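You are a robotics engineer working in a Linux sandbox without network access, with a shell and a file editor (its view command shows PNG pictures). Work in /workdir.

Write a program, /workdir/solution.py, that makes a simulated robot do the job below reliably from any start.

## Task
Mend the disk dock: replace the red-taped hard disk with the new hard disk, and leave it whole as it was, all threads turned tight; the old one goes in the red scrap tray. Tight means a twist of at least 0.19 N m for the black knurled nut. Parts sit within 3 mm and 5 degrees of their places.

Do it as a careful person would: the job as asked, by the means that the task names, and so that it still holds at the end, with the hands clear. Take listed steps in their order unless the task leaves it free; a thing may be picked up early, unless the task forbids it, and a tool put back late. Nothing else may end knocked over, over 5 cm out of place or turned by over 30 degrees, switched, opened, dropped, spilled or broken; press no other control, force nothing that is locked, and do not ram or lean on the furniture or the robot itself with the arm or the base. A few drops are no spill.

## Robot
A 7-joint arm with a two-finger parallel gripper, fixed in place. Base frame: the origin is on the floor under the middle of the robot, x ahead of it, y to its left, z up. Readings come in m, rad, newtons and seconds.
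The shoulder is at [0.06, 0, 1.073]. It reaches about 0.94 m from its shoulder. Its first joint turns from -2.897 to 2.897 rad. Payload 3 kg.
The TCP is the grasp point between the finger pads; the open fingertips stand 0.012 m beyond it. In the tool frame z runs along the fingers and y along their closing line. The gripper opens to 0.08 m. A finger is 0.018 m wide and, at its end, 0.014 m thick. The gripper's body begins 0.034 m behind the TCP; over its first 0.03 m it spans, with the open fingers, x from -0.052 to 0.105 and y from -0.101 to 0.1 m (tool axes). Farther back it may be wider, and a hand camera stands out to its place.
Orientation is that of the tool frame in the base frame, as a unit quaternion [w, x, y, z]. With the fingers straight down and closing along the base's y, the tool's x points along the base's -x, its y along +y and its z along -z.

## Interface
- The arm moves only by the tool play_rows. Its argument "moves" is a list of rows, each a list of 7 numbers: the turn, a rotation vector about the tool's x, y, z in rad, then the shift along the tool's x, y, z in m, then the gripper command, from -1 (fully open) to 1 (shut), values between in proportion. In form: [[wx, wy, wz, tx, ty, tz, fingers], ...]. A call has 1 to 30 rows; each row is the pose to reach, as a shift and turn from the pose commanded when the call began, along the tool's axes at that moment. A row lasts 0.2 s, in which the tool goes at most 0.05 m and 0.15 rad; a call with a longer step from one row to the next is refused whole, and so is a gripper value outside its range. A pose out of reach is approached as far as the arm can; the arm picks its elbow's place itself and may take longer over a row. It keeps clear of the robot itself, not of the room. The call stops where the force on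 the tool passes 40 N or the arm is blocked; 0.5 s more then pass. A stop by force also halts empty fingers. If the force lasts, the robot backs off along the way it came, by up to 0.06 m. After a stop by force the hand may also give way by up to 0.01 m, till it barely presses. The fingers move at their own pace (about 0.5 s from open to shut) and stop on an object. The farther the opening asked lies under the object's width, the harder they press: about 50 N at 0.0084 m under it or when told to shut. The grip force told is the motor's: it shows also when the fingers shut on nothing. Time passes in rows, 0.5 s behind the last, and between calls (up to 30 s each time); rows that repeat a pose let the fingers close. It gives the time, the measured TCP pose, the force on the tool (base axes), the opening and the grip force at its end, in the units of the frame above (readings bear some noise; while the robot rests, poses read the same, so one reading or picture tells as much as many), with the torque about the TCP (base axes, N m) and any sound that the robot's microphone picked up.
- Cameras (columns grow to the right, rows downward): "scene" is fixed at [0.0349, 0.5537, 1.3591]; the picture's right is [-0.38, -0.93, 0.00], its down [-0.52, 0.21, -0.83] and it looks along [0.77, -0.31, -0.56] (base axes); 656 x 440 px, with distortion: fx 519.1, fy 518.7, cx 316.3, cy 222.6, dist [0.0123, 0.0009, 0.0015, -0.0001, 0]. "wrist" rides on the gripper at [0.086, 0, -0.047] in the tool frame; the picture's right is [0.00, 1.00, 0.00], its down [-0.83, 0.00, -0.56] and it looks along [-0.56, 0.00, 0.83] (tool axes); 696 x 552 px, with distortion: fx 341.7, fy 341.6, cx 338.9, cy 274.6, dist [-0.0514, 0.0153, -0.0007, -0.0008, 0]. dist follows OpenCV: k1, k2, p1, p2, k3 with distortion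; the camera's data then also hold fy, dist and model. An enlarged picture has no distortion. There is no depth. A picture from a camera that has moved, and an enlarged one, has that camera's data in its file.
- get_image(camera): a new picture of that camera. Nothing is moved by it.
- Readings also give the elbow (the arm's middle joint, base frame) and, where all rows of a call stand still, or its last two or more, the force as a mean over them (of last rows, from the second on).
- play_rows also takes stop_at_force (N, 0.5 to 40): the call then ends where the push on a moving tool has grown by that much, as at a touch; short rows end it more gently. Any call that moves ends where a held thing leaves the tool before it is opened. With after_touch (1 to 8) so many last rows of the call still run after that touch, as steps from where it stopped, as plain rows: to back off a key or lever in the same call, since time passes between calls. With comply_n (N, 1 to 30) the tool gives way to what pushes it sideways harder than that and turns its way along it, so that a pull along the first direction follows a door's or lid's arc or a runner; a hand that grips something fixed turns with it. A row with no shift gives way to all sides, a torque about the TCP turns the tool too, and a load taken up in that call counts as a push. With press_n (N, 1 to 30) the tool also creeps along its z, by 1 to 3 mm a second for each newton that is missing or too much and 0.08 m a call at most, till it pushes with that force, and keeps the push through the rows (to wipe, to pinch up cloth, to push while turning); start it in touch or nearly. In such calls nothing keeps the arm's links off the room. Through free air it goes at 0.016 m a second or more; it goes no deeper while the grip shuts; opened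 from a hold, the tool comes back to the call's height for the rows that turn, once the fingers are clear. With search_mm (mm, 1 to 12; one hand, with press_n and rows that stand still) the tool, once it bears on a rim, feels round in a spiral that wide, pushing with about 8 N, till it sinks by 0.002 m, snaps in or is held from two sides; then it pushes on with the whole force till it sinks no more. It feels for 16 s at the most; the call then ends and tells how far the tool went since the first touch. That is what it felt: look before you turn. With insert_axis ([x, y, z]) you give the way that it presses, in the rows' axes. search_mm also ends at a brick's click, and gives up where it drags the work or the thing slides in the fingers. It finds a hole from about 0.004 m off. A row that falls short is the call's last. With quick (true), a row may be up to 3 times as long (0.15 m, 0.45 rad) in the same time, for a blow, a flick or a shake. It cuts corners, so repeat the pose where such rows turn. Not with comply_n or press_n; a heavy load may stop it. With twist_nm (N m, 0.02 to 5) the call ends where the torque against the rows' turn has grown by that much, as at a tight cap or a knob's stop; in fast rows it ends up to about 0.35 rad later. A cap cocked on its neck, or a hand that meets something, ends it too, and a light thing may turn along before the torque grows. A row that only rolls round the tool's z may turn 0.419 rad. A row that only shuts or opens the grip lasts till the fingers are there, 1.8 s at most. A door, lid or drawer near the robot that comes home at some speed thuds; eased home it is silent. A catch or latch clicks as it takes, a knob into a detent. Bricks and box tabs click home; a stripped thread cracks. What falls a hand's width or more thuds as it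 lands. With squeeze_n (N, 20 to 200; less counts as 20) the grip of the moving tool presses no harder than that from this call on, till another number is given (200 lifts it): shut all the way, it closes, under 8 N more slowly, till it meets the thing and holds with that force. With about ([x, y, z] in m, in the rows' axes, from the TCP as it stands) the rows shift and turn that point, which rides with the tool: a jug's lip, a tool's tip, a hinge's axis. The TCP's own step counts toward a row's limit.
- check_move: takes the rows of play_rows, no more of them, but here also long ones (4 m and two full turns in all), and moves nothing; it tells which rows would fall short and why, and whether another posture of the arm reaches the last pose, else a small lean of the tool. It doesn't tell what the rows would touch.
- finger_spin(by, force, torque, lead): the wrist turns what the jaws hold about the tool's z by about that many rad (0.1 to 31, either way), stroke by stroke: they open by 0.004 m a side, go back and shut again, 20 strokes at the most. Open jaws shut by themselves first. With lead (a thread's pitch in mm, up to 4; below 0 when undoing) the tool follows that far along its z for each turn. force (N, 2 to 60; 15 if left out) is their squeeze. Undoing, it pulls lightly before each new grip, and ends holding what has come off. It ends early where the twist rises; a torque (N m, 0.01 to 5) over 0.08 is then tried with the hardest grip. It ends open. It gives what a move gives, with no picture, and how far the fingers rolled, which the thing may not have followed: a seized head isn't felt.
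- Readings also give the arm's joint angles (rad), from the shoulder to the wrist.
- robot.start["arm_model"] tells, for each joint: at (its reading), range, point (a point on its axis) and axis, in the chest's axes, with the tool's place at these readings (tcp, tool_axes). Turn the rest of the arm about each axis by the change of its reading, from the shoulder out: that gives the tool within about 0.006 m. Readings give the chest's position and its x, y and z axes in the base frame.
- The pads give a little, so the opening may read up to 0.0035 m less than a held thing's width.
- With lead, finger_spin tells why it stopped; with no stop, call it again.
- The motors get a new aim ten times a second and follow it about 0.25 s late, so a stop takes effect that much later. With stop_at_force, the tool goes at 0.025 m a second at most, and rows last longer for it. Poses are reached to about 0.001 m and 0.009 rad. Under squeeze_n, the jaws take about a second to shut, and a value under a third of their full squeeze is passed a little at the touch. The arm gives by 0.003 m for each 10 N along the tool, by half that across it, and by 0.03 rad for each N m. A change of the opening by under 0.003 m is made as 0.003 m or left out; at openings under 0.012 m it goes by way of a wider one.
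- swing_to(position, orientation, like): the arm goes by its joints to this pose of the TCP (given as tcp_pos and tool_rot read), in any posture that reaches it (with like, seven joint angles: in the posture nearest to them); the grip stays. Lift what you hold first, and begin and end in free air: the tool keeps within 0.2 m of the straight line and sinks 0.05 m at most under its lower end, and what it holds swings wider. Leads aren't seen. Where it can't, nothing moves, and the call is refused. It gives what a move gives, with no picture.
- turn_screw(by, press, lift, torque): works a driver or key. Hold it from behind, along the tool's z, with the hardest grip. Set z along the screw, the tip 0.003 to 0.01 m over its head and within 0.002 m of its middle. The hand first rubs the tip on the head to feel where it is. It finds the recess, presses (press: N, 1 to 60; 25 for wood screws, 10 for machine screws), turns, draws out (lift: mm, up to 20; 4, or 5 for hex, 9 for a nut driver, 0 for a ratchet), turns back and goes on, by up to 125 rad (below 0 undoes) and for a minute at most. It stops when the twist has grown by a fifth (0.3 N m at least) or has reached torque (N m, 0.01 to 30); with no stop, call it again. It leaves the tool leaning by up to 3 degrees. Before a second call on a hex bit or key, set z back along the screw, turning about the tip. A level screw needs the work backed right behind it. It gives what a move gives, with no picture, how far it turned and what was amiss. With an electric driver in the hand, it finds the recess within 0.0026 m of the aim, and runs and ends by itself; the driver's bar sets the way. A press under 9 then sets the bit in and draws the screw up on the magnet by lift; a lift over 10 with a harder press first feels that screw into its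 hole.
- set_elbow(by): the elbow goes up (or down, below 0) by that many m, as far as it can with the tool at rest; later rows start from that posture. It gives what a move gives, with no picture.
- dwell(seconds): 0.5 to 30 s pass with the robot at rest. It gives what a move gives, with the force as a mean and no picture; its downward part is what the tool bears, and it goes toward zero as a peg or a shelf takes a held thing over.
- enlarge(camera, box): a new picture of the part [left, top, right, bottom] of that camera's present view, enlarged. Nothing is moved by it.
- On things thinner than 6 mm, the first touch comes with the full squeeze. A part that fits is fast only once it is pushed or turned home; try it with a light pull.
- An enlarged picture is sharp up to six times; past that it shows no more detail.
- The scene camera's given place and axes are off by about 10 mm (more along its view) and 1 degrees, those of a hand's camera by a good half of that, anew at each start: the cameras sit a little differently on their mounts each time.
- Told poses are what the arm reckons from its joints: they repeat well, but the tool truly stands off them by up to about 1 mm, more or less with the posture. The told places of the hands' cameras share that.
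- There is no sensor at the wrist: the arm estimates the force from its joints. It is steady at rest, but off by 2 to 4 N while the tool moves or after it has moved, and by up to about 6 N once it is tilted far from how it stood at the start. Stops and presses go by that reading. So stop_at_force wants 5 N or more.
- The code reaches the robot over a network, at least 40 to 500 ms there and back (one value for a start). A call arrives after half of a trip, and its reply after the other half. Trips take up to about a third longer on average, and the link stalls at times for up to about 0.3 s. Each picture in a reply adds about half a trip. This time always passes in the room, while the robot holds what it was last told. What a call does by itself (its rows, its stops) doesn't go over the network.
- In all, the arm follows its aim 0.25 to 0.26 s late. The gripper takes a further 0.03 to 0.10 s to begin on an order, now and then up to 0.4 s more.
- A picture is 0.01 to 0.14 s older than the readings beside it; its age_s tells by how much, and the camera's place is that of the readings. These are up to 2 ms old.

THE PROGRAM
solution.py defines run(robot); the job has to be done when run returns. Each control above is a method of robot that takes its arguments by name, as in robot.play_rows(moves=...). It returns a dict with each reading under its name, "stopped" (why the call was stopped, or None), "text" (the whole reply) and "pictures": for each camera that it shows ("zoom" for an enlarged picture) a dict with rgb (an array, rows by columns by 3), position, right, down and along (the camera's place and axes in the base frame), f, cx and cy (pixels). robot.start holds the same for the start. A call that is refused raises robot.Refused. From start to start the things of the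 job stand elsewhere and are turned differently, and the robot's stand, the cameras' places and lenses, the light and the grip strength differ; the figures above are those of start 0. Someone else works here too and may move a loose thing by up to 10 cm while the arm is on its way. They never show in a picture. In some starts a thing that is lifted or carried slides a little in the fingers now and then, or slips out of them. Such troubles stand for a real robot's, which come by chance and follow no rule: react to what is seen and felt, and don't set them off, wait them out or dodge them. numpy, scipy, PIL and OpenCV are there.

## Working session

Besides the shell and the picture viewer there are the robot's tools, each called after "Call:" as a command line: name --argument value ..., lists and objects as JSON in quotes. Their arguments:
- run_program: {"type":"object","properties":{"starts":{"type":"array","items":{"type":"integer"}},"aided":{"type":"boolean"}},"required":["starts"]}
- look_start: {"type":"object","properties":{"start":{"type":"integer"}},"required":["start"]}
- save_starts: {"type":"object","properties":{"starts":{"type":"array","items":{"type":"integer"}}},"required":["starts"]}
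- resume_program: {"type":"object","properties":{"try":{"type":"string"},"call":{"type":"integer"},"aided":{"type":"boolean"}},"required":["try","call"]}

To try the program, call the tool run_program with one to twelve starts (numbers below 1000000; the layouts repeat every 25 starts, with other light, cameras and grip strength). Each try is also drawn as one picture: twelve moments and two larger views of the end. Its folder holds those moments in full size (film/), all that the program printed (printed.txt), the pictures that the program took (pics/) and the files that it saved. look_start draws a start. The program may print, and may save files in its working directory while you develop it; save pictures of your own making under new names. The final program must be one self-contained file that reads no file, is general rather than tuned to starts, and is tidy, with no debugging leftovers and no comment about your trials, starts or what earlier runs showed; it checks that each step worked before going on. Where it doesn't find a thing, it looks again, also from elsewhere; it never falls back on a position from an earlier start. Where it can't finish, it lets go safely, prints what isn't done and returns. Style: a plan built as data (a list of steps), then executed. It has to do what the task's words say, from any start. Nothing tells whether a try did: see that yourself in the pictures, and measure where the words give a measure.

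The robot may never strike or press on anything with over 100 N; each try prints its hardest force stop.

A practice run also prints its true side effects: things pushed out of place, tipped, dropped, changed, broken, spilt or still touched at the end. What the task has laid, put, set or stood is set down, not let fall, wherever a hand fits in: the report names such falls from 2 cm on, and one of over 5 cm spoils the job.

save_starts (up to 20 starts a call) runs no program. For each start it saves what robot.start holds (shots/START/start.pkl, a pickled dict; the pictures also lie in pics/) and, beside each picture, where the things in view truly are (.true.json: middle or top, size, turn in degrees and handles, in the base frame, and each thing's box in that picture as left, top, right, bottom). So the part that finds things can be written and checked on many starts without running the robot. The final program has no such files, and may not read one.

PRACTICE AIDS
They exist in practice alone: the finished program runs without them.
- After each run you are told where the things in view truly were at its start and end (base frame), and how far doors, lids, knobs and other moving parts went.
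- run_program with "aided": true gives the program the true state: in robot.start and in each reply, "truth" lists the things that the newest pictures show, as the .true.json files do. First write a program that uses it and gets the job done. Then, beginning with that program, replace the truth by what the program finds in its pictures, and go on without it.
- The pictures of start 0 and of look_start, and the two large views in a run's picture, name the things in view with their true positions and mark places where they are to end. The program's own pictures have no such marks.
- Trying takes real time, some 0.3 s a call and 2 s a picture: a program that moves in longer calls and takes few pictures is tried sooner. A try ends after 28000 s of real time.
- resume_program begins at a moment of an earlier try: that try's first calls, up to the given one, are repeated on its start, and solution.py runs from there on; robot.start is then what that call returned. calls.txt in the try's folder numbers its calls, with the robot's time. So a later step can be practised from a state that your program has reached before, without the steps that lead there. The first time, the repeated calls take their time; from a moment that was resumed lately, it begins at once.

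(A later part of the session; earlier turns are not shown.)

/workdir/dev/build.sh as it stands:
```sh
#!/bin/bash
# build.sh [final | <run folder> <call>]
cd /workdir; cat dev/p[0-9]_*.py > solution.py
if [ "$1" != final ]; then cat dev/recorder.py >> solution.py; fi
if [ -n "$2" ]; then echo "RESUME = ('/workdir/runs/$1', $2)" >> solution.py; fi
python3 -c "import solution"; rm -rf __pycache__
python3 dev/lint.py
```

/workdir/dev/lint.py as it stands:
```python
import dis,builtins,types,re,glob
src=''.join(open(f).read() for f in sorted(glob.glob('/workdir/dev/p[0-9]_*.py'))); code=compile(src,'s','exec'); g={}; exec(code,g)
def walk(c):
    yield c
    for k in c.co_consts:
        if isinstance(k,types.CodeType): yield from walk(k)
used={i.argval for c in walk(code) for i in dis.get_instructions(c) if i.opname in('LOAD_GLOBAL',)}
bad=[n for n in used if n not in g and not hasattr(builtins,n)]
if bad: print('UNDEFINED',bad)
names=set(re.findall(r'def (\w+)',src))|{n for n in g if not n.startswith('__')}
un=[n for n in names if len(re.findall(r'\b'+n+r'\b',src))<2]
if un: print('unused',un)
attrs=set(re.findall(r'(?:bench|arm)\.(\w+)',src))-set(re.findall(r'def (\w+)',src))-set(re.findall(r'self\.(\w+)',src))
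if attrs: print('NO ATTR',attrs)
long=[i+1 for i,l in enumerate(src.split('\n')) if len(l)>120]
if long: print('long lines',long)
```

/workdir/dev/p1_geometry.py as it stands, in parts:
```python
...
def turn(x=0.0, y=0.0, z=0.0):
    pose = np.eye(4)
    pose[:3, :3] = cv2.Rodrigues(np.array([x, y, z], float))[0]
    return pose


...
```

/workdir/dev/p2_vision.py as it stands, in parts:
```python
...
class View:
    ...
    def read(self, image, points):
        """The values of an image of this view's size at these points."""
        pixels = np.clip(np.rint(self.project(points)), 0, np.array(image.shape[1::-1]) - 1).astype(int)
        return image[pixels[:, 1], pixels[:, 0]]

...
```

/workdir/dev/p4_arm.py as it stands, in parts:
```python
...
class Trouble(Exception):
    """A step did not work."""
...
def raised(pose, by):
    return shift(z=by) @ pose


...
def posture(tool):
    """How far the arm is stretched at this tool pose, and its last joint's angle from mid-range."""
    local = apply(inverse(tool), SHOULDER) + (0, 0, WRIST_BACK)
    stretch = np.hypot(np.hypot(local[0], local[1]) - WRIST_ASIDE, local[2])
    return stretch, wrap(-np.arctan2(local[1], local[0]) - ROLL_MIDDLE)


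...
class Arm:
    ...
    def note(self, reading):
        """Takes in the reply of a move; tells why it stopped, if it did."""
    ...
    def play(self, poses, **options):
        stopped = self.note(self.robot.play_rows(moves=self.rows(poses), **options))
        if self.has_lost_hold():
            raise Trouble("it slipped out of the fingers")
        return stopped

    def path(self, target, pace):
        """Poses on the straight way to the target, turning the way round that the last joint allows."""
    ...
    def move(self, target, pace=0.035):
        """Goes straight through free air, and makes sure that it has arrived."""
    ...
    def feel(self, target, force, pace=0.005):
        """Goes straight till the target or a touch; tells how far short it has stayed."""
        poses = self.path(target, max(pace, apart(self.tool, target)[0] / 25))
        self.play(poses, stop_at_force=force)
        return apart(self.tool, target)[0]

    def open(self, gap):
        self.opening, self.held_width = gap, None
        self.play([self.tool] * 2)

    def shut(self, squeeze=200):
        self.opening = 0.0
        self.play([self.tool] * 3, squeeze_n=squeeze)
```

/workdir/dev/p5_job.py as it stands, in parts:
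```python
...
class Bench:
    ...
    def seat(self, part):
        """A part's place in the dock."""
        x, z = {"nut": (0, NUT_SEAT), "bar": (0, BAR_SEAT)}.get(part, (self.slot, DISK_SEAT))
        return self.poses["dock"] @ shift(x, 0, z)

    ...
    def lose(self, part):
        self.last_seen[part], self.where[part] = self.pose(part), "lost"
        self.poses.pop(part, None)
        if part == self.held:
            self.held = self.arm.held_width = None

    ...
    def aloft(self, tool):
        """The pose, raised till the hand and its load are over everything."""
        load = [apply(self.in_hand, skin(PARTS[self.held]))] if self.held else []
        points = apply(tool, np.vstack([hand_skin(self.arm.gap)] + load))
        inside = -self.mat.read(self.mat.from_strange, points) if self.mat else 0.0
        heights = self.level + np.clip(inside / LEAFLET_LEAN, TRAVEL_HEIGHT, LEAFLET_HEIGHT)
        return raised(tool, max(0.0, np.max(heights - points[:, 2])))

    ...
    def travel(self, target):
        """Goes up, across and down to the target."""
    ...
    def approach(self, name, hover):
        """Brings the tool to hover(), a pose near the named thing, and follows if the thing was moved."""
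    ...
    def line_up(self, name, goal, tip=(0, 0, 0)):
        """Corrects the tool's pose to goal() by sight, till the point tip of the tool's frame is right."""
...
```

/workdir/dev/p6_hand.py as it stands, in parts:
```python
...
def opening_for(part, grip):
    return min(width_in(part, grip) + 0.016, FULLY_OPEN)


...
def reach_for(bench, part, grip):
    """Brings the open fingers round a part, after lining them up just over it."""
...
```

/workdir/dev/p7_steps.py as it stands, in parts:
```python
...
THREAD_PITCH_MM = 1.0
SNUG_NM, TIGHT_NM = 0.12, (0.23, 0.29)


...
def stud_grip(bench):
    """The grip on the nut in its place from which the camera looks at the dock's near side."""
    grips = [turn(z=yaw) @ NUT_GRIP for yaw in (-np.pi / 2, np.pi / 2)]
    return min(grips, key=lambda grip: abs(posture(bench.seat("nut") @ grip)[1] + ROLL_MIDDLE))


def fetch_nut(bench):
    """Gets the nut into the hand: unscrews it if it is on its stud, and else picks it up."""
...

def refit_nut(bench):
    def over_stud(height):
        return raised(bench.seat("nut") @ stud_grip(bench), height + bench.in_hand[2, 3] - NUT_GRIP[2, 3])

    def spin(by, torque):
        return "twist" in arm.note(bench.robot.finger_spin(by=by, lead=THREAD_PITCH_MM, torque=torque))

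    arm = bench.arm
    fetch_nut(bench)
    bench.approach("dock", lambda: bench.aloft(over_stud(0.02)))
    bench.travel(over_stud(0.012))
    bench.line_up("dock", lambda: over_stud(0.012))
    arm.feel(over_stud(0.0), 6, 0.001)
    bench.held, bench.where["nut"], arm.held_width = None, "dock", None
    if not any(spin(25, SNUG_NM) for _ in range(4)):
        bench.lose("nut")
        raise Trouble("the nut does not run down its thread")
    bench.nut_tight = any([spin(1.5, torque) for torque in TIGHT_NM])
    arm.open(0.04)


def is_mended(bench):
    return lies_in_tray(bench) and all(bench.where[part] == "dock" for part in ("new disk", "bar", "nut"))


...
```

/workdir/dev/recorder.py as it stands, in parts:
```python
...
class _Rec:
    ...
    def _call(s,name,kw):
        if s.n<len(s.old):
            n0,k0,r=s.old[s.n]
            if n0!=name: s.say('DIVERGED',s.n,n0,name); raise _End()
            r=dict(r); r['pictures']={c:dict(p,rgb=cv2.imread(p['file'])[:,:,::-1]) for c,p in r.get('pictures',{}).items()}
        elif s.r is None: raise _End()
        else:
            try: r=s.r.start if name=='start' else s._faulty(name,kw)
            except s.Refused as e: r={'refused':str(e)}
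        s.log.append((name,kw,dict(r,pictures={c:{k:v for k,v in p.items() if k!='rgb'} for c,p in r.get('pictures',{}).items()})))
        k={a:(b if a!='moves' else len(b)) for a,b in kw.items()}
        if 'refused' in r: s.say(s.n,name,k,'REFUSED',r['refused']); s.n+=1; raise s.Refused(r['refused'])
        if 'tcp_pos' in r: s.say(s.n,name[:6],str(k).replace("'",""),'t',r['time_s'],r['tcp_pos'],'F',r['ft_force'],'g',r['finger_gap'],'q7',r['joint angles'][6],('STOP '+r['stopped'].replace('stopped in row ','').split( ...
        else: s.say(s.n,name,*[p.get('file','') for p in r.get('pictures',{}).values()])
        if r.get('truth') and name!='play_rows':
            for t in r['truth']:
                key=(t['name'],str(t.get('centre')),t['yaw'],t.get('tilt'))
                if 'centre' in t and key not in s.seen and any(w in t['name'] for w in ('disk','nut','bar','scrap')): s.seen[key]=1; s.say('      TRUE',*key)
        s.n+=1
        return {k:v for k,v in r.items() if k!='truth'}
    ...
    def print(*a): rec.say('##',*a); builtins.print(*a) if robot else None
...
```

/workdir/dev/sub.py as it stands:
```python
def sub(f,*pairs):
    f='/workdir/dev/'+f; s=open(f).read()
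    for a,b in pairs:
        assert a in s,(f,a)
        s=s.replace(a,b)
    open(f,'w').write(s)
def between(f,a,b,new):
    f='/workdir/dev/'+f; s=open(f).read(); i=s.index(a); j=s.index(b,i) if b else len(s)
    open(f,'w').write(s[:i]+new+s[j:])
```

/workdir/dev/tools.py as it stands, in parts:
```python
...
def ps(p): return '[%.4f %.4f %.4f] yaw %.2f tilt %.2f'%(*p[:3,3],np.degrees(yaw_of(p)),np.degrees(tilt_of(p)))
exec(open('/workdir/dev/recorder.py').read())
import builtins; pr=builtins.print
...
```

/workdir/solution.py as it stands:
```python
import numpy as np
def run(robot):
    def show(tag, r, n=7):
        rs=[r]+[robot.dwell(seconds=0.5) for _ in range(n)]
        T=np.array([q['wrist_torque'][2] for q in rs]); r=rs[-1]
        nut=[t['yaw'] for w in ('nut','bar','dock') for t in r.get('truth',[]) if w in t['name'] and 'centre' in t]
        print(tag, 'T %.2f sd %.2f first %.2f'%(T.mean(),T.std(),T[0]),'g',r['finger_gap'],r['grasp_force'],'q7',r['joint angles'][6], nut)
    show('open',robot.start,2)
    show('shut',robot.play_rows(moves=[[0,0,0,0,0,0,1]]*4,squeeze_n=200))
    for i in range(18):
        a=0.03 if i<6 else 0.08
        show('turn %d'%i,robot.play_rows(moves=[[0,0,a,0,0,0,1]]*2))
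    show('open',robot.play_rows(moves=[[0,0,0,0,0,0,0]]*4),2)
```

Call:
resume_program --try "022_start8" --call 228 --aided true

```text
start 8: the program ran to its end; ended at 705 s after 157 calls; force stops 0; side effects: none; picture: runs/027_start8/film.png
truly, at the start (base frame, m): disk dock middle [0.209, 0.671, 0.807], turned 34.0 degrees; blue hold-down bar middle [0.209, 0.671, 0.861], turned 34.0 degrees; hard disk middle [0.154, 0.635, 0.804], turned 34.0 degrees; hard disk middle [0.439, 0.699, 0.796], turned -36.0 degrees; hard disk middle [0.232, 0.687, 0.804], turned 34.0 degrees; hard disk middle [0.263, 0.708, 0.804], turned 34.0 degrees; black knurled nut middle [0.209, 0.671, 0.876], turned 34.0 degrees; red-taped hard disk middle [0.185, 0.656, 0.804], turned 34.0 degrees; red scrap tray top [-0.013, 0.676, 0.744], turned 0.0 degrees
truly, at the end (base frame, m): disk dock middle [0.209, 0.671, 0.807], turned 34.0 degrees; blue hold-down bar middle [0.339, 0.541, 0.746], turned 180.0 degrees; hard disk middle [0.154, 0.635, 0.804], turned 34.0 degrees; hard disk middle [0.185, 0.656, 0.805], turned 34.0 degrees; hard disk middle [0.232, 0.687, 0.804], turned 34.0 degrees; hard disk middle [0.263, 0.708, 0.804], turned 34.0 degrees; black knurled nut middle [-0.021, 0.553, 0.749], turned -3.0 degrees; red-taped hard disk middle [-0.012, 0.678, 0.751], turned 32.0 degrees; red scrap tray middle [-0.013, 0.676, 0.755], turned 0.0 degrees; disk holder middle [0.44, 0.698, 0.756], turned -37.0 degrees; leaflet middle [0.169, 1.015, 0.873], turned -7.0 degrees
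open T -0.11 sd 0.02 first -0.11 g 0.0 28.1 q7 -0.51 [-3.0, 180.0, 34.0]
shut T -0.11 sd 0.01 first -0.11 g 0.0 27.8 q7 -0.51 [-3.0, 180.0, 34.0]
turn 0 T -0.03 sd 0.01 first -0.05 g 0.0 27.9 q7 -0.49 [-3.0, 180.0, 34.0]
turn 1 T -0.01 sd 0.01 first -0.01 g 0.0 28.2 q7 -0.459 [-3.0, 180.0, 34.0]
turn 2 T 0.01 sd 0.01 first 0.03 g 0.0 28.5 q7 -0.435 [-3.0, 180.0, 34.0]
turn 3 T 0.02 sd 0.02 first 0.01 g 0.0 28.1 q7 -0.403 [-3.0, 180.0, 34.0]
turn 4 T 0.09 sd 0.01 first 0.09 g 0.0 27.6 q7 -0.377 [-3.0, 180.0, 34.0]
turn 5 T -0.11 sd 0.01 first -0.11 g 0.0 27.6 q7 -0.349 [-3.0, 180.0, 34.0]
turn 6 T -0.04 sd 0.01 first -0.05 g 0.0 28.4 q7 -0.279 [-3.0, 180.0, 34.0]
turn 7 T 0.03 sd 0.01 first 0.03 g 0.0 28.3 q7 -0.202 [-3.0, 180.0, 34.0]
turn 8 T 0.01 sd 0.01 first 0.03 g 0.0 27.9 q7 -0.129 [-3.0, 180.0, 34.0]
turn 9 T 0.10 sd 0.01 first 0.10 g 0.0 28.2 q7 -0.058 [-3.0, 180.0, 34.0]
turn 10 T 0.10 sd 0.02 first 0.11 g 0.0 28.3 q7 0.017 [-3.0, 180.0, 34.0]
turn 11 T -0.03 sd 0.01 first -0.05 g 0.0 27.9 q7 0.094 [-3.0, 180.0, 34.0]
turn 12 T 0.03 sd 0.02 first 0.02 g 0.0 28.2 q7 0.168 [-3.0, 180.0, 34.0]
turn 13 T 0.02 sd 0.01 first 0.00 g 0.0 27.7 q7 0.239 [-3.0, 180.0, 34.0]
turn 14 T 0.04 sd 0.01 first 0.03 g 0.0 27.8 q7 0.314 [-3.0, 180.0, 34.0]
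turn 15 T -0.13 sd 0.01 first -0.14 g 0.0 28.4 q7 0.386 [-3.0, 180.0, 34.0]
turn 16 T -0.09 sd 0.01 first -0.10 g 0.0 28.0 q7 0.459 [-3.0, 180.0, 34.0]
turn 17 T -0.01 sd 0.01 first -0.01 g 0.0 28.0 q7 0.532 [-3.0, 180.0, 34.0]
open T -0.01 sd 0.00 first -0.01 g 0.04 0.0 q7 0.541 [-3.0, 180.0, 34.0]
```

```bash
cd /workdir
dev/build.sh && cat >> solution.py <<'EOF'
def _exp(bench):
    arm, grip = bench.arm, stud_grip(bench)
    reach_for(bench, "nut", grip)
    bench.line_up("dock", lambda: bench.seat("nut") @ grip)
    def yaw():
        r=bench.robot.log[-1][2]
        return [t['yaw'] for w in ('nut','bar','dock') for t in r.get('truth',[]) if w in t['name'] and 'centre' in t]
    print('orig',yaw())
    for rep in range(2):
        arm.note(bench.robot.finger_spin(by=-2.0-0.3*rep, lead=-THREAD_PITCH_MM, force=25, torque=1.0)); print('loose',yaw())
        s=arm.note(bench.robot.finger_spin(by=6, lead=THREAD_PITCH_MM, torque=0.12)); print('snug',yaw(),s[:20])
        bench.line_up("dock", lambda: bench.seat("nut") @ grip @ turn(z=-0.6))
        start=arm.tool
        arm.shut(); T=[];Y=[];G=[]
        for i in range(1,33):
            arm.play([start@turn(z=0.05*i)]); T.append(arm.reading['wrist_torque'][2]); Y.append(yaw()[0]); G.append(arm.gap)
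        print('grip',arm.reading['grasp_force'],'T',' '.join('%d'%round(100*t) for t in T)); print('Y',' '.join('%d'%((Y[0]-y)%360) for y in Y),yaw()); print('G',' '.join('%d'%round((g-0.023)*1e4) for g in G))
        arm.open(0.038)
    bench.nut_tight=True
PLAN[1:]=[Step('exp',_exp,lambda b:True)]
EOF
```

```text
(no output)
```

Call:
run_program --starts '[8,14,0,20]' --aided true

```text
start 8: the program ran to its end; ended at 194 s after 130 calls; force stops 0; side effects: none; picture: runs/028_start8/film.png
truly, at the start (base frame, m): disk dock middle [0.209, 0.671, 0.807], turned 34.0 degrees; blue hold-down bar middle [0.209, 0.671, 0.861], turned 34.0 degrees; hard disk middle [0.154, 0.635, 0.804], turned 34.0 degrees; hard disk middle [0.439, 0.699, 0.796], turned -36.0 degrees; hard disk middle [0.232, 0.687, 0.804], turned 34.0 degrees; hard disk middle [0.263, 0.708, 0.804], turned 34.0 degrees; black knurled nut middle [0.209, 0.671, 0.876], turned 34.0 degrees; red-taped hard disk middle [0.185, 0.656, 0.804], turned 34.0 degrees; red scrap tray top [-0.013, 0.676, 0.744], turned 0.0 degrees
truly, at the end (base frame, m): disk dock middle [0.209, 0.672, 0.807], turned 34.0 degrees; blue hold-down bar middle [0.209, 0.672, 0.861], turned 34.0 degrees; hard disk middle [0.154, 0.635, 0.804], turned 34.0 degrees; hard disk middle [0.439, 0.699, 0.796], turned -36.0 degrees; hard disk middle [0.232, 0.687, 0.804], turned 34.0 degrees; hard disk middle [0.263, 0.708, 0.804], turned 34.0 degrees; black knurled nut middle [0.209, 0.672, 0.876], turned 8.0 degrees; red-taped hard disk middle [0.185, 0.656, 0.804], turned 34.0 degrees; red scrap tray top [-0.013, 0.676, 0.744], turned 0.0 degrees; red scrap tray middle [-0.013, 0.676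, 0.755], turned 0.0 degrees; white keycap middle [-0.23, 0.616, 0.746], turned 0.0 degrees
orig [34.0, 34.0, 34.0]
loose [149.0, 34.0, 34.0]
snug [39.0, 34.0, 34.0] the twist at the wri
grip 36.6 T 25 40 34 25 10 14 12 23 16 51 44 49 39 44 46 53 51 29 36 12 13 23 26 38 62 51 69 59 56 45 30 39
Y 0 3 5 8 11 13 13 13 13 14 15 17 19 19 20 20 21 21 21 21 21 21 21 21 21 23 25 27 27 27 27 27 [9.0, 34.0, 34.0]
G 14 14 14 14 14 9 7 4 4 4 4 7 7 9 9 12 12 12 12 12 12 9 7 7 4 4 4 4 7 7 9 9
loose [9.0, 34.0, 34.0]
snug [9.0, 34.0, 34.0] the twist at the wri
grip 36.0 T 28 32 26 31 35 14 16 18 19 25 17 26 13 -1 27 33 43 20 26 20 16 27 15 8 21 42 26 50 49 39 30 33
Y 0 0 0 0 0 0 0 0 0 0 0 0 0 1 1 1 1 1 1 1 1 1 1 1 1 1 1 1 1 1 1 1 [8.0, 34.0, 34.0]
G 9 9 12 12 12 12 12 9 9 9 9 7 4 4 4 7 9 9 12 12 12 12 12 9 9 7 4 4 4 7 9 9
Done: the dock is mended and the old disk is in the scrap tray.

start 14: the program ran to its end; ended at 182 s after 136 calls; force stops 0; side effects: none; picture: runs/028_start14/film.png
truly, at the start (base frame, m): disk dock middle [0.216, 0.736, 0.807], turned -58.0 degrees; blue hold-down bar middle [0.216, 0.736, 0.861], turned -58.0 degrees; hard disk middle [0.18, 0.792, 0.804], turned -58.0 degrees; hard disk middle [0.374, 0.751, 0.796], turned 16.0 degrees; hard disk middle [0.231, 0.712, 0.804], turned -58.0 degrees; hard disk middle [0.251, 0.68, 0.804], turned -58.0 degrees; black knurled nut middle [0.216, 0.736, 0.876], turned -58.0 degrees; red-taped hard disk middle [0.201, 0.759, 0.804], turned -58.0 degrees; red scrap tray top [-0.013, 0.726, 0.744], turned 0.0 degrees
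truly, at the end (base frame, m): disk dock middle [0.218, 0.736, 0.807], turned -59.0 degrees; blue hold-down bar middle [0.218, 0.736, 0.861], turned -59.0 degrees; hard disk middle [0.184, 0.792, 0.804], turned -59.0 degrees; hard disk middle [0.374, 0.751, 0.796], turned 16.0 degrees; hard disk middle [0.232, 0.712, 0.804], turned -59.0 degrees; hard disk middle [0.252, 0.679, 0.804], turned -59.0 degrees; black knurled nut middle [0.218, 0.736, 0.876], turned -81.0 degrees; red-taped hard disk middle [0.203, 0.76, 0.804], turned -59.0 degrees; red scrap tray top [-0.013, 0.726, 0.744], turned 0.0 degrees; red scrap tray middle [-0.013, 0.726, 0.755], turned 0.0 degrees; disk holder middle [0.374, 0.751, 0.756], turned 16.0 degrees; leaflet middle [0.232, 1.048, 0.873], turned 16.0 degrees
orig [-58.0, -58.0, -58.0]
loose [57.0, -58.0, -58.0]
snug [-53.0, -58.0, -58.0] the twist at the wri
grip 37.1 T 20 9 6 21 23 46 17 6 15 19 12 40 30 59 56 37 27 36 29 12 25 24 0 19 19 44 52 63 48 32 27 33
Y 0 2 4 6 8 9 9 9 11 12 15 16 18 20 22 22 22 22 22 22 22 22 22 23 23 23 23 23 23 23 24 24 [-80.0, -59.0, -59.0]
G 8 8 8 6 6 6 4 4 5 5 5 6 6 6 6 9 11 12 13 12 11 10 8 6 6 5 4 5 6 8 9 10
loose [-79.0, -59.0, -59.0]
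snug [-79.0, -59.0, -59.0] the twist at the wri
grip 37.5 T 35 8 10 2 36 21 10 30 14 26 27 11 25 42 43 49 42 30 26 22 4 24 0 18 20 39 40 48 19 33 31 25
Y 0 0 0 0 0 1 1 1 1 1 1 1 1 1 1 1 1 1 1 1 1 1 1 1 1 1 1 2 2 2 2 2 [-81.0, -59.0, -59.0]
G 10 11 11 11 11 10 10 9 8 6 5 3 5 6 6 9 11 12 12 12 11 10 8 6 5 4 4 5 8 8 9 10
Done: the dock is mended and the old disk is in the scrap tray.

start 0: the program ran to its end; ended at 206 s after 131 calls; force stops 0; side effects: none; picture: runs/028_start0/film.png
truly, at the start (base frame, m): disk dock middle [0.737, 0.29, 0.807], turned -98.0 degrees; blue hold-down bar middle [0.737, 0.29, 0.861], turned -98.0 degrees; hard disk middle [0.746, 0.356, 0.804], turned -98.0 degrees; hard disk middle [0.804, 0.087, 0.796], turned -75.0 degrees; hard disk middle [0.734, 0.263, 0.804], turned -98.0 degrees; hard disk middle [0.728, 0.225, 0.804], turned -98.0 degrees; black knurled nut middle [0.737, 0.29, 0.876], turned -98.0 degrees; red-taped hard disk middle [0.741, 0.318, 0.804], turned -98.0 degrees; red scrap tray top [0.575, 0.452, 0.744], turned -45.0 degrees
truly, at the end (base frame, m): disk dock middle [0.735, 0.292, 0.807], turned -99.0 degrees; blue hold-down bar middle [0.735, 0.292, 0.861], turned -99.0 degrees; hard disk middle [0.746, 0.357, 0.804], turned -99.0 degrees; hard disk middle [0.804, 0.087, 0.796], turned -75.0 degrees; hard disk middle [0.731, 0.264, 0.804], turned -99.0 degrees; hard disk middle [0.725, 0.227, 0.804], turned -99.0 degrees; black knurled nut middle [0.735, 0.292, 0.876], turned -119.0 degrees; red-taped hard disk middle [0.74, 0.32, 0.804], turned -99.0 degrees; red scrap tray top [0.575, 0.452, 0.744], turned -45.0 degrees; red scrap tray middle [0.575, 0.452,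 0.755], turned -45.0 degrees; leaflet middle [0.971, 0.52, 0.873], turned -62.0 degrees
orig [-98.0, -98.0, -98.0]
loose [1.0, -98.0, -98.0]
snug [-96.0, -98.0, -98.0] the twist at the wri
grip 49.8 T 21 15 10 18 5 16 14 34 43 43 45 34 48 48 48 45 43 23 15 17 -10 -8 1 6 18 35 48 50 43 42 36 20
Y 0 2 3 3 3 3 4 6 7 10 12 14 16 17 18 18 18 18 18 18 18 18 18 18 18 19 19 19 19 19 19 19 [-117.0, -98.0, -98.0]
G 8 8 8 5 5 2 2 2 2 2 5 5 5 5 8 10 10 10 10 10 8 8 5 5 2 2 5 5 8 8 8 10
loose [-117.0, -98.0, -98.0]
snug [-117.0, -98.0, -98.0] the twist at the wri
grip 49.9 T 28 29 28 23 -3 16 22 28 26 13 2 8 21 43 56 46 46 43 26 12 -2 -2 -2 -2 31 21 40 58 56 31 21 41
Y 0 0 0 0 0 0 0 0 0 0 0 0 0 0 0 0 0 0 1 1 1 1 1 1 1 1 2 2 2 2 2 2 [-119.0, -99.0, -99.0]
G 10 10 10 10 10 8 8 8 8 5 2 5 2 5 8 8 10 10 10 10 10 8 5 5 2 2 2 5 5 8 8 10
Done: the dock is mended and the old disk is in the scrap tray.

start 20: the program ran to its end; ended at 191 s after 142 calls; force stops 1, the hardest at 41 N; side effects: none; picture: runs/028_start20/film.png
truly, at the start (base frame, m): disk dock middle [0.201, 0.676, 0.807], turned 15.0 degrees; blue hold-down bar middle [0.201, 0.676, 0.861], turned 15.0 degrees; hard disk middle [0.137, 0.659, 0.804], turned 15.0 degrees; hard disk middle [0.434, 0.715, 0.796], turned -14.0 degrees; hard disk middle [0.228, 0.683, 0.804], turned 15.0 degrees; hard disk middle [0.265, 0.693, 0.804], turned 15.0 degrees; black knurled nut middle [0.201, 0.676, 0.876], turned 15.0 degrees; red-taped hard disk middle [0.174, 0.669, 0.804], turned 15.0 degrees; red scrap tray top [-0.013, 0.726, 0.744], turned 0.0 degrees
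truly, at the end (base frame, m): disk dock middle [0.212, 0.688, 0.807], turned 5.0 degrees; blue hold-down bar middle [0.212, 0.688, 0.861], turned 5.0 degrees; hard disk middle [0.147, 0.682, 0.804], turned 5.0 degrees; hard disk middle [0.434, 0.715, 0.796], turned -14.0 degrees; hard disk middle [0.24, 0.69, 0.804], turned 5.0 degrees; hard disk middle [0.278, 0.694, 0.804], turned 5.0 degrees; black knurled nut middle [0.212, 0.688, 0.876], turned -21.0 degrees; red-taped hard disk middle [0.185, 0.685, 0.804], turned 5.0 degrees; red scrap tray top [-0.013, 0.726, 0.744], turned 0.0 degrees; red scrap tray middle [-0.013, 0.726, 0.755], turned 0.0 degrees; white keycap middle [-0.23, 0.666, 0.746], turned 0.0 degrees; orange keycap middle [-0.23, 0.721, 0.746], turned 0.0 degrees
orig [15.0, 15.0, 15.0]
loose [130.0, 15.0, 15.0]
snug [18.0, 15.0, 15.0] the twist at the wri
grip 42.0 T 19 35 39 52 49 57 60 49 61 42 23 50 52 40 65 55 44 38 39 34 32 30 16 35 34 56 59 65 71 69 65 62
Y 0 3 5 6 7 8 11 14 16 17 17 17 17 18 20 21 21 21 21 21 21 21 21 21 21 21 22 22 22 22 22 22 [-7.0, 15.0, 15.0]
G 12 12 12 12 12 12 12 12 12 4 4 4 8 8 8 8 12 12 12 12 12 8 8 8 4 4 4 4 8 8 8 8
loose [-7.0, 15.0, 15.0]
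snug [-7.0, 15.0, 15.0] the twist at the wri
grip 42.3 T 57 32 38 11 44 45 75 85 63 73 73 70 50 36 2 23 18 46 33 33 37 23 38 44 -7 12 25 43 41 55 62 3
Y 0 0 0 0 0 1 2 3 3 3 4 5 6 6 8 8 8 9 10 10 10 10 11 11 11 11 11 11 12 14 14 14 [-21.0, 5.0, 5.0]
G 20 16 16 12 12 16 16 20 20 20 20 20 20 20 16 16 12 12 12 12 12 12 12 12 12 8 4 4 4 4 4 -4
Done: the dock is mended and the old disk is in the scrap tray.
```

```bash
cd /workdir && grep -v -E 'get_image|TRUE' runs/028_start20/log.txt | sed 's/play_r {moves: /p/' | cut -c1-150 | sed -n '/finger/,$p' | head -110
```

```text
46 finger {by: -2.0, lead: -1.0, force: 25, torque: 1.0} t 65.9 [0.2015, 0.6763, 0.8797] F [-0.5, -0.3, 1.0] g 0.0382 q7 -2.206   -2.007
## loose [130.0, 15.0, 15.0]
47 finger {by: 6, lead: 1.0, torque: 0.12} t 81.4 [0.2005, 0.6765, 0.8793] F [0.3, -0.2, 0.1] g 0.0378 q7 -1.356 STOP the twist at the wrist rose to t
## snug [18.0, 15.0, 15.0] the twist at the wri
   spot dock True [0.88] [0.2023 0.6758 0.7387] y15.3 t0.0
49 p5} t 83.3 [0.2012, 0.676, 0.8789] F [-1.2, -0.3, 2.1] g 0.041 q7 -0.904   
   spot dock True [0.93] [0.2024 0.6761 0.7387] y15.2 t0.0
51 p2} t 84.5 [0.2008, 0.677, 0.8791] F [0.6, -0.8, 2.2] g 0.041 q7 -0.902   
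   spot dock True [0.92] [0.2024 0.6760 0.7387] y15.2 t0.0
53 p3, squeeze_n: 200} t 86.1 [0.2012, 0.6767, 0.8791] F [0.1, -0.9, 1.6] g 0.0242 q7 -0.902   
54 p1} t 86.9 [0.2012, 0.6767, 0.8791] F [1.7, -2.4, 1.1] g 0.0242 q7 -0.866   
55 p1} t 87.7 [0.2012, 0.6767, 0.8791] F [2.3, -0.8, -0.2] g 0.0242 q7 -0.812   
56 p1} t 88.6 [0.2012, 0.6767, 0.8791] F [2.5, -2.4, 1.5] g 0.0242 q7 -0.757   
57 p1} t 89.4 [0.201, 0.6771, 0.8791] F [2.0, -2.9, 2.0] g 0.0242 q7 -0.719   
58 p1} t 90.2 [0.2008, 0.6774, 0.8791] F [3.4, -3.7, 0.0] g 0.0242 q7 -0.668   
59 p1} t 91.0 [0.2008, 0.6776, 0.8793] F [4.3, 1.1, 0.6] g 0.0242 q7 -0.627   
60 p1} t 91.8 [0.2008, 0.6776, 0.8793] F [6.4, 2.5, -0.1] g 0.0242 q7 -0.581   
61 p1} t 92.6 [0.2009, 0.6776, 0.8793] F [4.7, 6.6, 0.4] g 0.0242 q7 -0.529   
62 p1} t 93.4 [0.201, 0.6776, 0.8793] F [4.2, 5.6, 0.3] g 0.0242 q7 -0.487   
63 p1} t 94.2 [0.2007, 0.6776, 0.8794] F [5.4, 6.7, -0.3] g 0.0234 q7 -0.429   
64 p1} t 95.0 [0.2009, 0.6773, 0.8795] F [4.4, 8.6, 1.1] g 0.0234 q7 -0.387   
65 p1} t 95.9 [0.2009, 0.6773, 0.8794] F [4.4, 8.1, 0.4] g 0.0234 q7 -0.353   
66 p1} t 96.7 [0.2011, 0.6768, 0.8795] F [5.6, 8.6, 0.5] g 0.0238 q7 -0.302   
67 p1} t 97.5 [0.2012, 0.6766, 0.8794] F [6.3, 8.8, 1.0] g 0.0238 q7 -0.264   
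68 p1} t 98.3 [0.2012, 0.6766, 0.8794] F [6.1, 4.8, 3.2] g 0.0238 q7 -0.211   
69 p1} t 99.1 [0.2012, 0.6766, 0.8794] F [5.3, 3.3, 3.7] g 0.0238 q7 -0.154   
70 p1} t 100.0 [0.2012, 0.6767, 0.8794] F [7.1, 2.3, 4.0] g 0.0242 q7 -0.115   
71 p1} t 100.8 [0.2012, 0.6771, 0.8794] F [8.5, 3.6, 3.4] g 0.0242 q7 -0.07   
72 p1} t 101.6 [0.2013, 0.6772, 0.8794] F [7.3, 3.0, 4.6] g 0.0242 q7 -0.021   
73 p1} t 102.4 [0.2013, 0.6773, 0.8794] F [9.9, 6.0, 3.4] g 0.0242 q7 0.019   
74 p1} t 103.2 [0.2013, 0.6769, 0.8794] F [10.3, 4.0, 4.2] g 0.0242 q7 0.072   
75 p1} t 104.1 [0.2014, 0.6771, 0.8794] F [11.8, 3.6, 5.9] g 0.0238 q7 0.117   
76 p1} t 104.9 [0.2014, 0.677, 0.8794] F [12.5, 4.8, 7.1] g 0.0238 q7 0.157   
77 p1} t 105.7 [0.2013, 0.6767, 0.8794] F [14.0, 4.4, 7.9] g 0.0238 q7 0.202   
78 p1} t 106.5 [0.2014, 0.6768, 0.8794] F [13.5, 3.7, 6.5] g 0.0234 q7 0.25   
79 p1} t 107.3 [0.2015, 0.6769, 0.8794] F [15.4, 0.0, 8.4] g 0.0234 q7 0.293   
80 p1} t 108.1 [0.2014, 0.6767, 0.8794] F [18.1, 1.1, 9.1] g 0.0234 q7 0.351   
81 p1} t 109.0 [0.2012, 0.6764, 0.8794] F [16.2, -0.1, 8.7] g 0.0234 q7 0.382   
82 p1} t 109.8 [0.2009, 0.676, 0.8792] F [17.3, -3.8, 11.2] g 0.0238 q7 0.44   
83 p1} t 110.6 [0.2009, 0.6765, 0.8793] F [16.0, -7.9, 12.5] g 0.0238 q7 0.485   
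84 p1} t 111.4 [0.2014, 0.6769, 0.8794] F [17.1, -8.2, 11.2] g 0.0238 q7 0.532   
85 p1} t 112.2 [0.2018, 0.6771, 0.8794] F [19.6, -6.9, 11.8] g 0.0238 q7 0.569   
## grip 42.0 T 19 35 39 52 49 57 60 49 61 42 23 50 52 40 65 55 44 38 39 34 32 30 16 35 34 56 59 65 71 69 65 62
## Y 0 3 5 6 7 8 11 14 16 17 17 17 17 18 20 21 21 21 21 21 21 21 21 21 21 21 22 22 22 22 22 22 [-7.0, 15.0, 15.0]
## G 12 12 12 12 12 12 12 12 12 4 4 4 8 8 8 8 12 12 12 12 12 8 8 8 4 4 4 4 8 8 8 8
86 p2} t 114.3 [0.2019, 0.677, 0.8793] F [0.6, -0.9, -0.3] g 0.0378 q7 0.569   
87 finger {by: -2.3, lead: -1.0, force: 25, torque: 1.0} t 124.3 [0.1978, 0.676, 0.8799] F [0.2, 0.5, 0.6] g 0.0382 q7 -1.527   -2.304
## loose [-7.0, 15.0, 15.0]
88 finger {by: 6, lead: 1.0, torque: 0.12} t 136.6 [0.1983, 0.676, 0.8799] F [-0.2, -0.6, -1.2] g 0.0382 q7 -1.524 STOP the twist at the wrist rose to
## snug [-7.0, 15.0, 15.0] the twist at the wri
   spot dock True [0.96] [0.2020 0.6756 0.7387] y15.2 t0.0
90 p7} t 138.8 [0.2006, 0.6763, 0.8791] F [-0.2, -0.4, 0.1] g 0.0382 q7 -0.88   
   spot dock True [0.94] [0.2022 0.6760 0.7387] y15.2 t0.0
92 p2} t 140.1 [0.2019, 0.6764, 0.8801] F [0.5, -0.9, 0.3] g 0.0382 q7 -0.888   
   spot dock True [0.94] [0.2022 0.6760 0.7387] y15.2 t0.0
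94 p2} t 141.3 [0.2005, 0.6762, 0.8789] F [-0.4, -1.5, 1.9] g 0.0382 q7 -0.876   
   spot dock True [0.94] [0.2023 0.6759 0.7387] y15.2 t0.0
96 p2} t 142.5 [0.2019, 0.6762, 0.879] F [-1.0, -1.1, 1.4] g 0.0382 q7 -0.873   
   spot dock True [0.94] [0.2023 0.6760 0.7387] y15.2 t0.0
98 p3, squeeze_n: 200} t 144.1 [0.2015, 0.6758, 0.8789] F [-1.0, -3.4, 0.7] g 0.025 q7 -0.873   
99 p1} t 144.9 [0.2017, 0.6757, 0.8789] F [-1.7, -4.5, 1.2] g 0.025 q7 -0.85   
100 p1} t 145.8 [0.2017, 0.6757, 0.879] F [-1.1, -8.5, 3.2] g 0.0246 q7 -0.778   
101 p1} t 146.6 [0.2015, 0.6758, 0.8789] F [-2.3, -8.4, 3.9] g 0.0246 q7 -0.735   
102 p1} t 147.6 [0.2018, 0.6754, 0.8789] F [-3.6, -6.0, 0.5] g 0.0242 q7 -0.684   
103 p1} t 148.4 [0.2015, 0.6763, 0.8792] F [-3.4, -9.1, 3.2] g 0.0242 q7 -0.653   
104 p1} t 149.2 [0.2013, 0.6761, 0.879] F [-3.7, -9.1, 3.1] g 0.0246 q7 -0.597   
105 p1} t 150.0 [0.201, 0.6771, 0.8792] F [-5.5, -11.6, 4.8] g 0.0246 q7 -0.55   
106 p1} t 150.8 [0.2013, 0.6761, 0.8789] F [-7.2, -11.1, 2.2] g 0.025 q7 -0.504   
107 p1} t 151.6 [0.2015, 0.6757, 0.8789] F [-7.9, -9.1, 3.9] g 0.025 q7 -0.461   
108 p1} t 152.4 [0.2014, 0.6755, 0.8791] F [-7.9, -11.7, 3.1] g 0.025 q7 -0.41   
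109 p1} t 153.2 [0.2008, 0.6767, 0.8794] F [-9.8, -11.8, 3.7] g 0.025 q7 -0.363   
110 p1} t 154.0 [0.2004, 0.6767, 0.8791] F [-12.0, -12.7, 5.5] g 0.025 q7 -0.325   
111 p1} t 154.8 [0.2006, 0.6765, 0.879] F [-15.6, -9.0, 4.3] g 0.025 q7 -0.267   
112 p1} t 155.6 [0.2, 0.6773, 0.879] F [-17.3, -6.2, 3.4] g 0.025 q7 -0.232   
113 p1} t 156.4 [0.2006, 0.6791, 0.8791] F [-17.4, 2.9, 1.2] g 0.0246 q7 -0.171   
114 p1} t 157.2 [0.2008, 0.6775, 0.8795] F [-21.5, 4.6, 1.8] g 0.0246 q7 -0.136   
115 p1} t 158.1 [0.2008, 0.6767, 0.8799] F [-20.7, 5.9, 1.4] g 0.0242 q7 -0.099   
116 p1} t 158.9 [0.2019, 0.6766, 0.8802] F [-23.0, 6.5, 6.1] g 0.0242 q7 -0.054   
117 p1} t 159.7 [0.2016, 0.6765, 0.8804] F [-22.0, 4.6, 6.8] g 0.0242 q7 0.002   
118 p1} t 160.5 [0.2012, 0.6764, 0.8805] F [-24.0, 5.0, 8.4] g 0.0242 q7 0.052   
119 p1} t 161.3 [0.2009, 0.6762, 0.8803] F [-24.5, 6.3, 10.7] g 0.0242 q7 0.093   
120 p1} t 162.1 [0.2003, 0.6772, 0.8798] F [-28.0, 5.8, 13.5] g 0.0242 q7 0.138   
121 p1} t 162.9 [0.2002, 0.6771, 0.8799] F [-30.0, 6.8, 14.1] g 0.0242 q7 0.185   
122 p1} t 163.7 [0.1999, 0.6768, 0.8799] F [-32.3, 8.3, 14.8] g 0.0242 q7 0.223   
123 p1} t 164.8 [0.1996, 0.6785, 0.8798] F [-2.5, 6.1, 0.0] g 0.0242 q7 0.267 STOP 1: the force on the tool passed its limit at 41 N (the readings are
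124 p1} t 165.6 [0.1986, 0.6773, 0.8799] F [-5.5, 8.6, 0.9] g 0.0238 q7 0.318   
125 p1} t 166.4 [0.1984, 0.6771, 0.8798] F [-13.6, 8.3, 2.7] g 0.0234 q7 0.363   
126 p1} t 167.2 [0.1976, 0.6771, 0.8799] F [-20.2, 6.2, 3.2] g 0.0234 q7 0.414   
127 p1} t 168.0 [0.1976, 0.6769, 0.8802] F [-24.4, 7.1, 5.2] g 0.0234 q7 0.459   
128 p1} t 168.8 [0.2069, 0.676, 0.8801] F [-18.6, 9.5, 5.6] g 0.0234 q7 0.506   
129 p1} t 169.6 [0.2063, 0.6763, 0.8801] F [-11.5, 9.6, 9.3] g 0.0234 q7 0.55   
130 p1} t 170.6 [0.2049, 0.677, 0.8798] F [-6.3, 10.1, 9.9] g 0.0226 q7 0.613   
## grip 42.3 T 57 32 38 11 44 45 75 85 63 73 73 70 50 36 2 23 18 46 33 33 37 23 38 44 -7 12 25 43 41 55 62 3
## Y 0 0 0 0 0 1 2 3 3 3 4 5 6 6 8 8 8 9 10 10 10 10 11 11 11 11 11 11 12 14 14 14 [-21.0, 5.0, 5.0]
## G 20 16 16 12 12 16 16 20 20 20 20 20 20 20 16 16 12 12 12 12 12 12 12 12 12 8 4 4 4 4 4 -4
131 p2} t 172.7 [0.2049, 0.6793, 0.8793] F [1.2, -0.2, 1.8] g 0.0378 q7 0.616   
132 p3} t 173.9 [0.2088, 0.6715, 0.9101] F [0.0, -0.2, 1.1] g 0.0378 q7 0.62   
133 set_el {by: 0.15} t 174.8 [0.2087, 0.6715, 0.9097] F [0.1, -0.1, 1.0] g 0.0378 q7 0.62   
134 p2} t 175.8 [0.2054, 0.6794, 0.9159] F [0.5, -1.3, 0.2] g 0.0378 q7 0.607   
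135 p2} t 177.2 [0.205, 0.6792, 0.9156] F [0.3, -0.8, -0.2] g 0.0796 q7 0.609   
136 p21} t 182.0 [0.2707, 0.7155, 1.0502] F [-1.8, -1.0, -1.3] g 0.0796 q7 -1.878   
137 p3} t 183.2 [0.2778, 0.7192, 1.0622] F [-0.9, -0.1, -0.7] g 0.0796 q7 -2.129   
139 p16} t 187.2 [0.3067, 0.5689, 1.0623] F [0.3, -0.7, 1.3] g 0.0796 q7 -0.63   
141 p13} t 190.6 [0.0522, 0.6466, 1.064] F [0.7, 0.2, 1.8] g 0.0796 q7 0.986   
   spot dock True [0.24, 0.85, 0.85, 0.85, 0.85, 0.22, 0.09, 0.85] [0.2144 0.6870 0.7387] y5.4 t0.0
   spot tray True [0.61, 0.66, 0.65, 0.66, 0.39, 0.66, 0.66] [-0.0112 0.7252 0.7387] y-0.1 t0.0
   spot holder True [0.9] [0.4363 0.7140 0.7387] y-14.3 t0.0
## Done: the dock is mended and the old disk is in the scrap tray.
cpu 11.848609607
```

```bash
cd /workdir
python3 - <<'EOF'
import sys; sys.path.insert(0,'/workdir/dev')
from sub import *
sub('p7_steps.py',('SNUG_NM, TIGHT_NM = 0.12, (0.23, 0.29)\n',
'SNUG_NM, TIGHT_NM, FIRM_NM = 0.12, 0.29, 0.35      # as the arm reads them, with a margin for its error\n'))
between('p7_steps.py','def refit_nut(bench):','def is_mended(bench):','''def tighten(arm):
    """Turns the nut on in small steps with the hardest grip; tells the twist reached, as a mean of five readings."""
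    reached = 0.0
    for _ in range(3):
        arm.move(arm.tool @ turn(z=min(0.0, ROLL_PLAY - 1.2 - posture(arm.tool)[1])))
        arm.shut()
        twists = []
        while len(twists) < 16 and reached < FIRM_NM and np.linalg.norm(arm.force) < 12:
            arm.play([arm.tool @ turn(z=0.06)])
            twists.append(arm.reading["wrist_torque"][2])
            reached = max(reached, sum(twists[-5:]) / 5)
        arm.open(opening_for("nut", NUT_GRIP))
        if reached >= FIRM_NM:
            break
    return reached


def refit_nut(bench):
    def over_stud(height):
        return raised(bench.seat("nut") @ stud_grip(bench), height + bench.in_hand[2, 3] - NUT_GRIP[2, 3])

    arm = bench.arm
    fetch_nut(bench)
    bench.approach("dock", lambda: bench.aloft(over_stud(0.02)))
    bench.travel(over_stud(0.012))
    bench.line_up("dock", lambda: over_stud(0.012))
    arm.feel(over_stud(0.0), 6, 0.001)
    bench.held, bench.where["nut"], arm.held_width = None, "dock", None
    spins = (arm.note(bench.robot.finger_spin(by=25, lead=THREAD_PITCH_MM, torque=SNUG_NM)) for _ in range(5))
    bench.nut_tight = any("twist" in stop and tighten(arm) >= TIGHT_NM for stop in spins)
    if not bench.nut_tight:
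        bench.lose("nut")
        raise Trouble("the nut does not come tight on its thread")


''')
EOF
sed -n '/^def tighten/,/^def is_mended/p' dev/p7_steps.py | tail -8; grep -n '\.force' dev/p*.py
python3 - <<'EOF'
s=open('/workdir/dev/recorder.py').read()
s=s.replace("'g',r['finger_gap'],'q7'","'T',r['wrist_torque'][2],'g',r['finger_gap'],'q7'")
open('/workdir/dev/recorder.py','w').write(s)
EOF
cat > dev/tw.py <<'EOF'
import pickle,glob,sys,numpy as np
for d in sorted(glob.glob('/workdir/runs/%s*'%sys.argv[1])):
    L=pickle.load(open(d+'/rec.pkl','rb'))
    g=max(r.get('grasp_force',0) for n,k,r in L)
    I=[i for i,(n,k,r) in enumerate(L) if n=='finger_spin' and k['by']>0 and r['stopped']]
    for i in I:
        T=[];F=[];j=i+1
        def y(r): return ([t['yaw'] for t in r.get('truth',[]) if 'nut' in t['name'] and 'centre' in t]+[0])[0]
        while L[j][0]=='play_rows':
            k,r=L[j][1:]
            if len(k['moves'])==1: T.append(round(100*r['wrist_torque'][2])); F.append(np.linalg.norm(r['ft_force'])); e=y(r)
            j+=1
        print(d[14:],'grip',g,'turned',(y(L[i][2])-e)%360 if T else None,'Fmax %.1f'%max(F+[0]),*T)
EOF
dev/build.sh
```

```text
    spins = (arm.note(bench.robot.finger_spin(by=25, lead=THREAD_PITCH_MM, torque=SNUG_NM)) for _ in range(5))
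    bench.nut_tight = any("twist" in stop and tighten(arm) >= TIGHT_NM for stop in spins)
    if not bench.nut_tight:
        bench.lose("nut")
        raise Trouble("the nut does not come tight on its thread")


def is_mended(bench):
dev/p7_steps.py:270:        while len(twists) < 16 and reached < FIRM_NM and np.linalg.norm(arm.force) < 12:
```

```bash
cd /workdir && dev/build.sh && grep -n -A16 '^def tighten' solution.py && tail -2 solution.py
```

```text
1680:def tighten(arm):
1681-    """Turns the nut on in small steps with the hardest grip; tells the twist reached, as a mean of five readings."""
1682-    reached = 0.0
1683-    for _ in range(3):
1684-        arm.move(arm.tool @ turn(z=min(0.0, ROLL_PLAY - 1.2 - posture(arm.tool)[1])))
1685-        arm.shut()
1686-        twists = []
1687-        while len(twists) < 16 and reached < FIRM_NM and np.linalg.norm(arm.force) < 12:
1688-            arm.play([arm.tool @ turn(z=0.06)])
1689-            twists.append(arm.reading["wrist_torque"][2])
1690-            reached = max(reached, sum(twists[-5:]) / 5)
1691-        arm.open(opening_for("nut", NUT_GRIP))
1692-        if reached >= FIRM_NM:
1693-            break
1694-    return reached
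1695-
1696-
        _pk.dump(rec.log,open('rec.pkl','wb')); open('log.txt','w').write('\n'.join(rec.lines)+'\n')
    return rec
```

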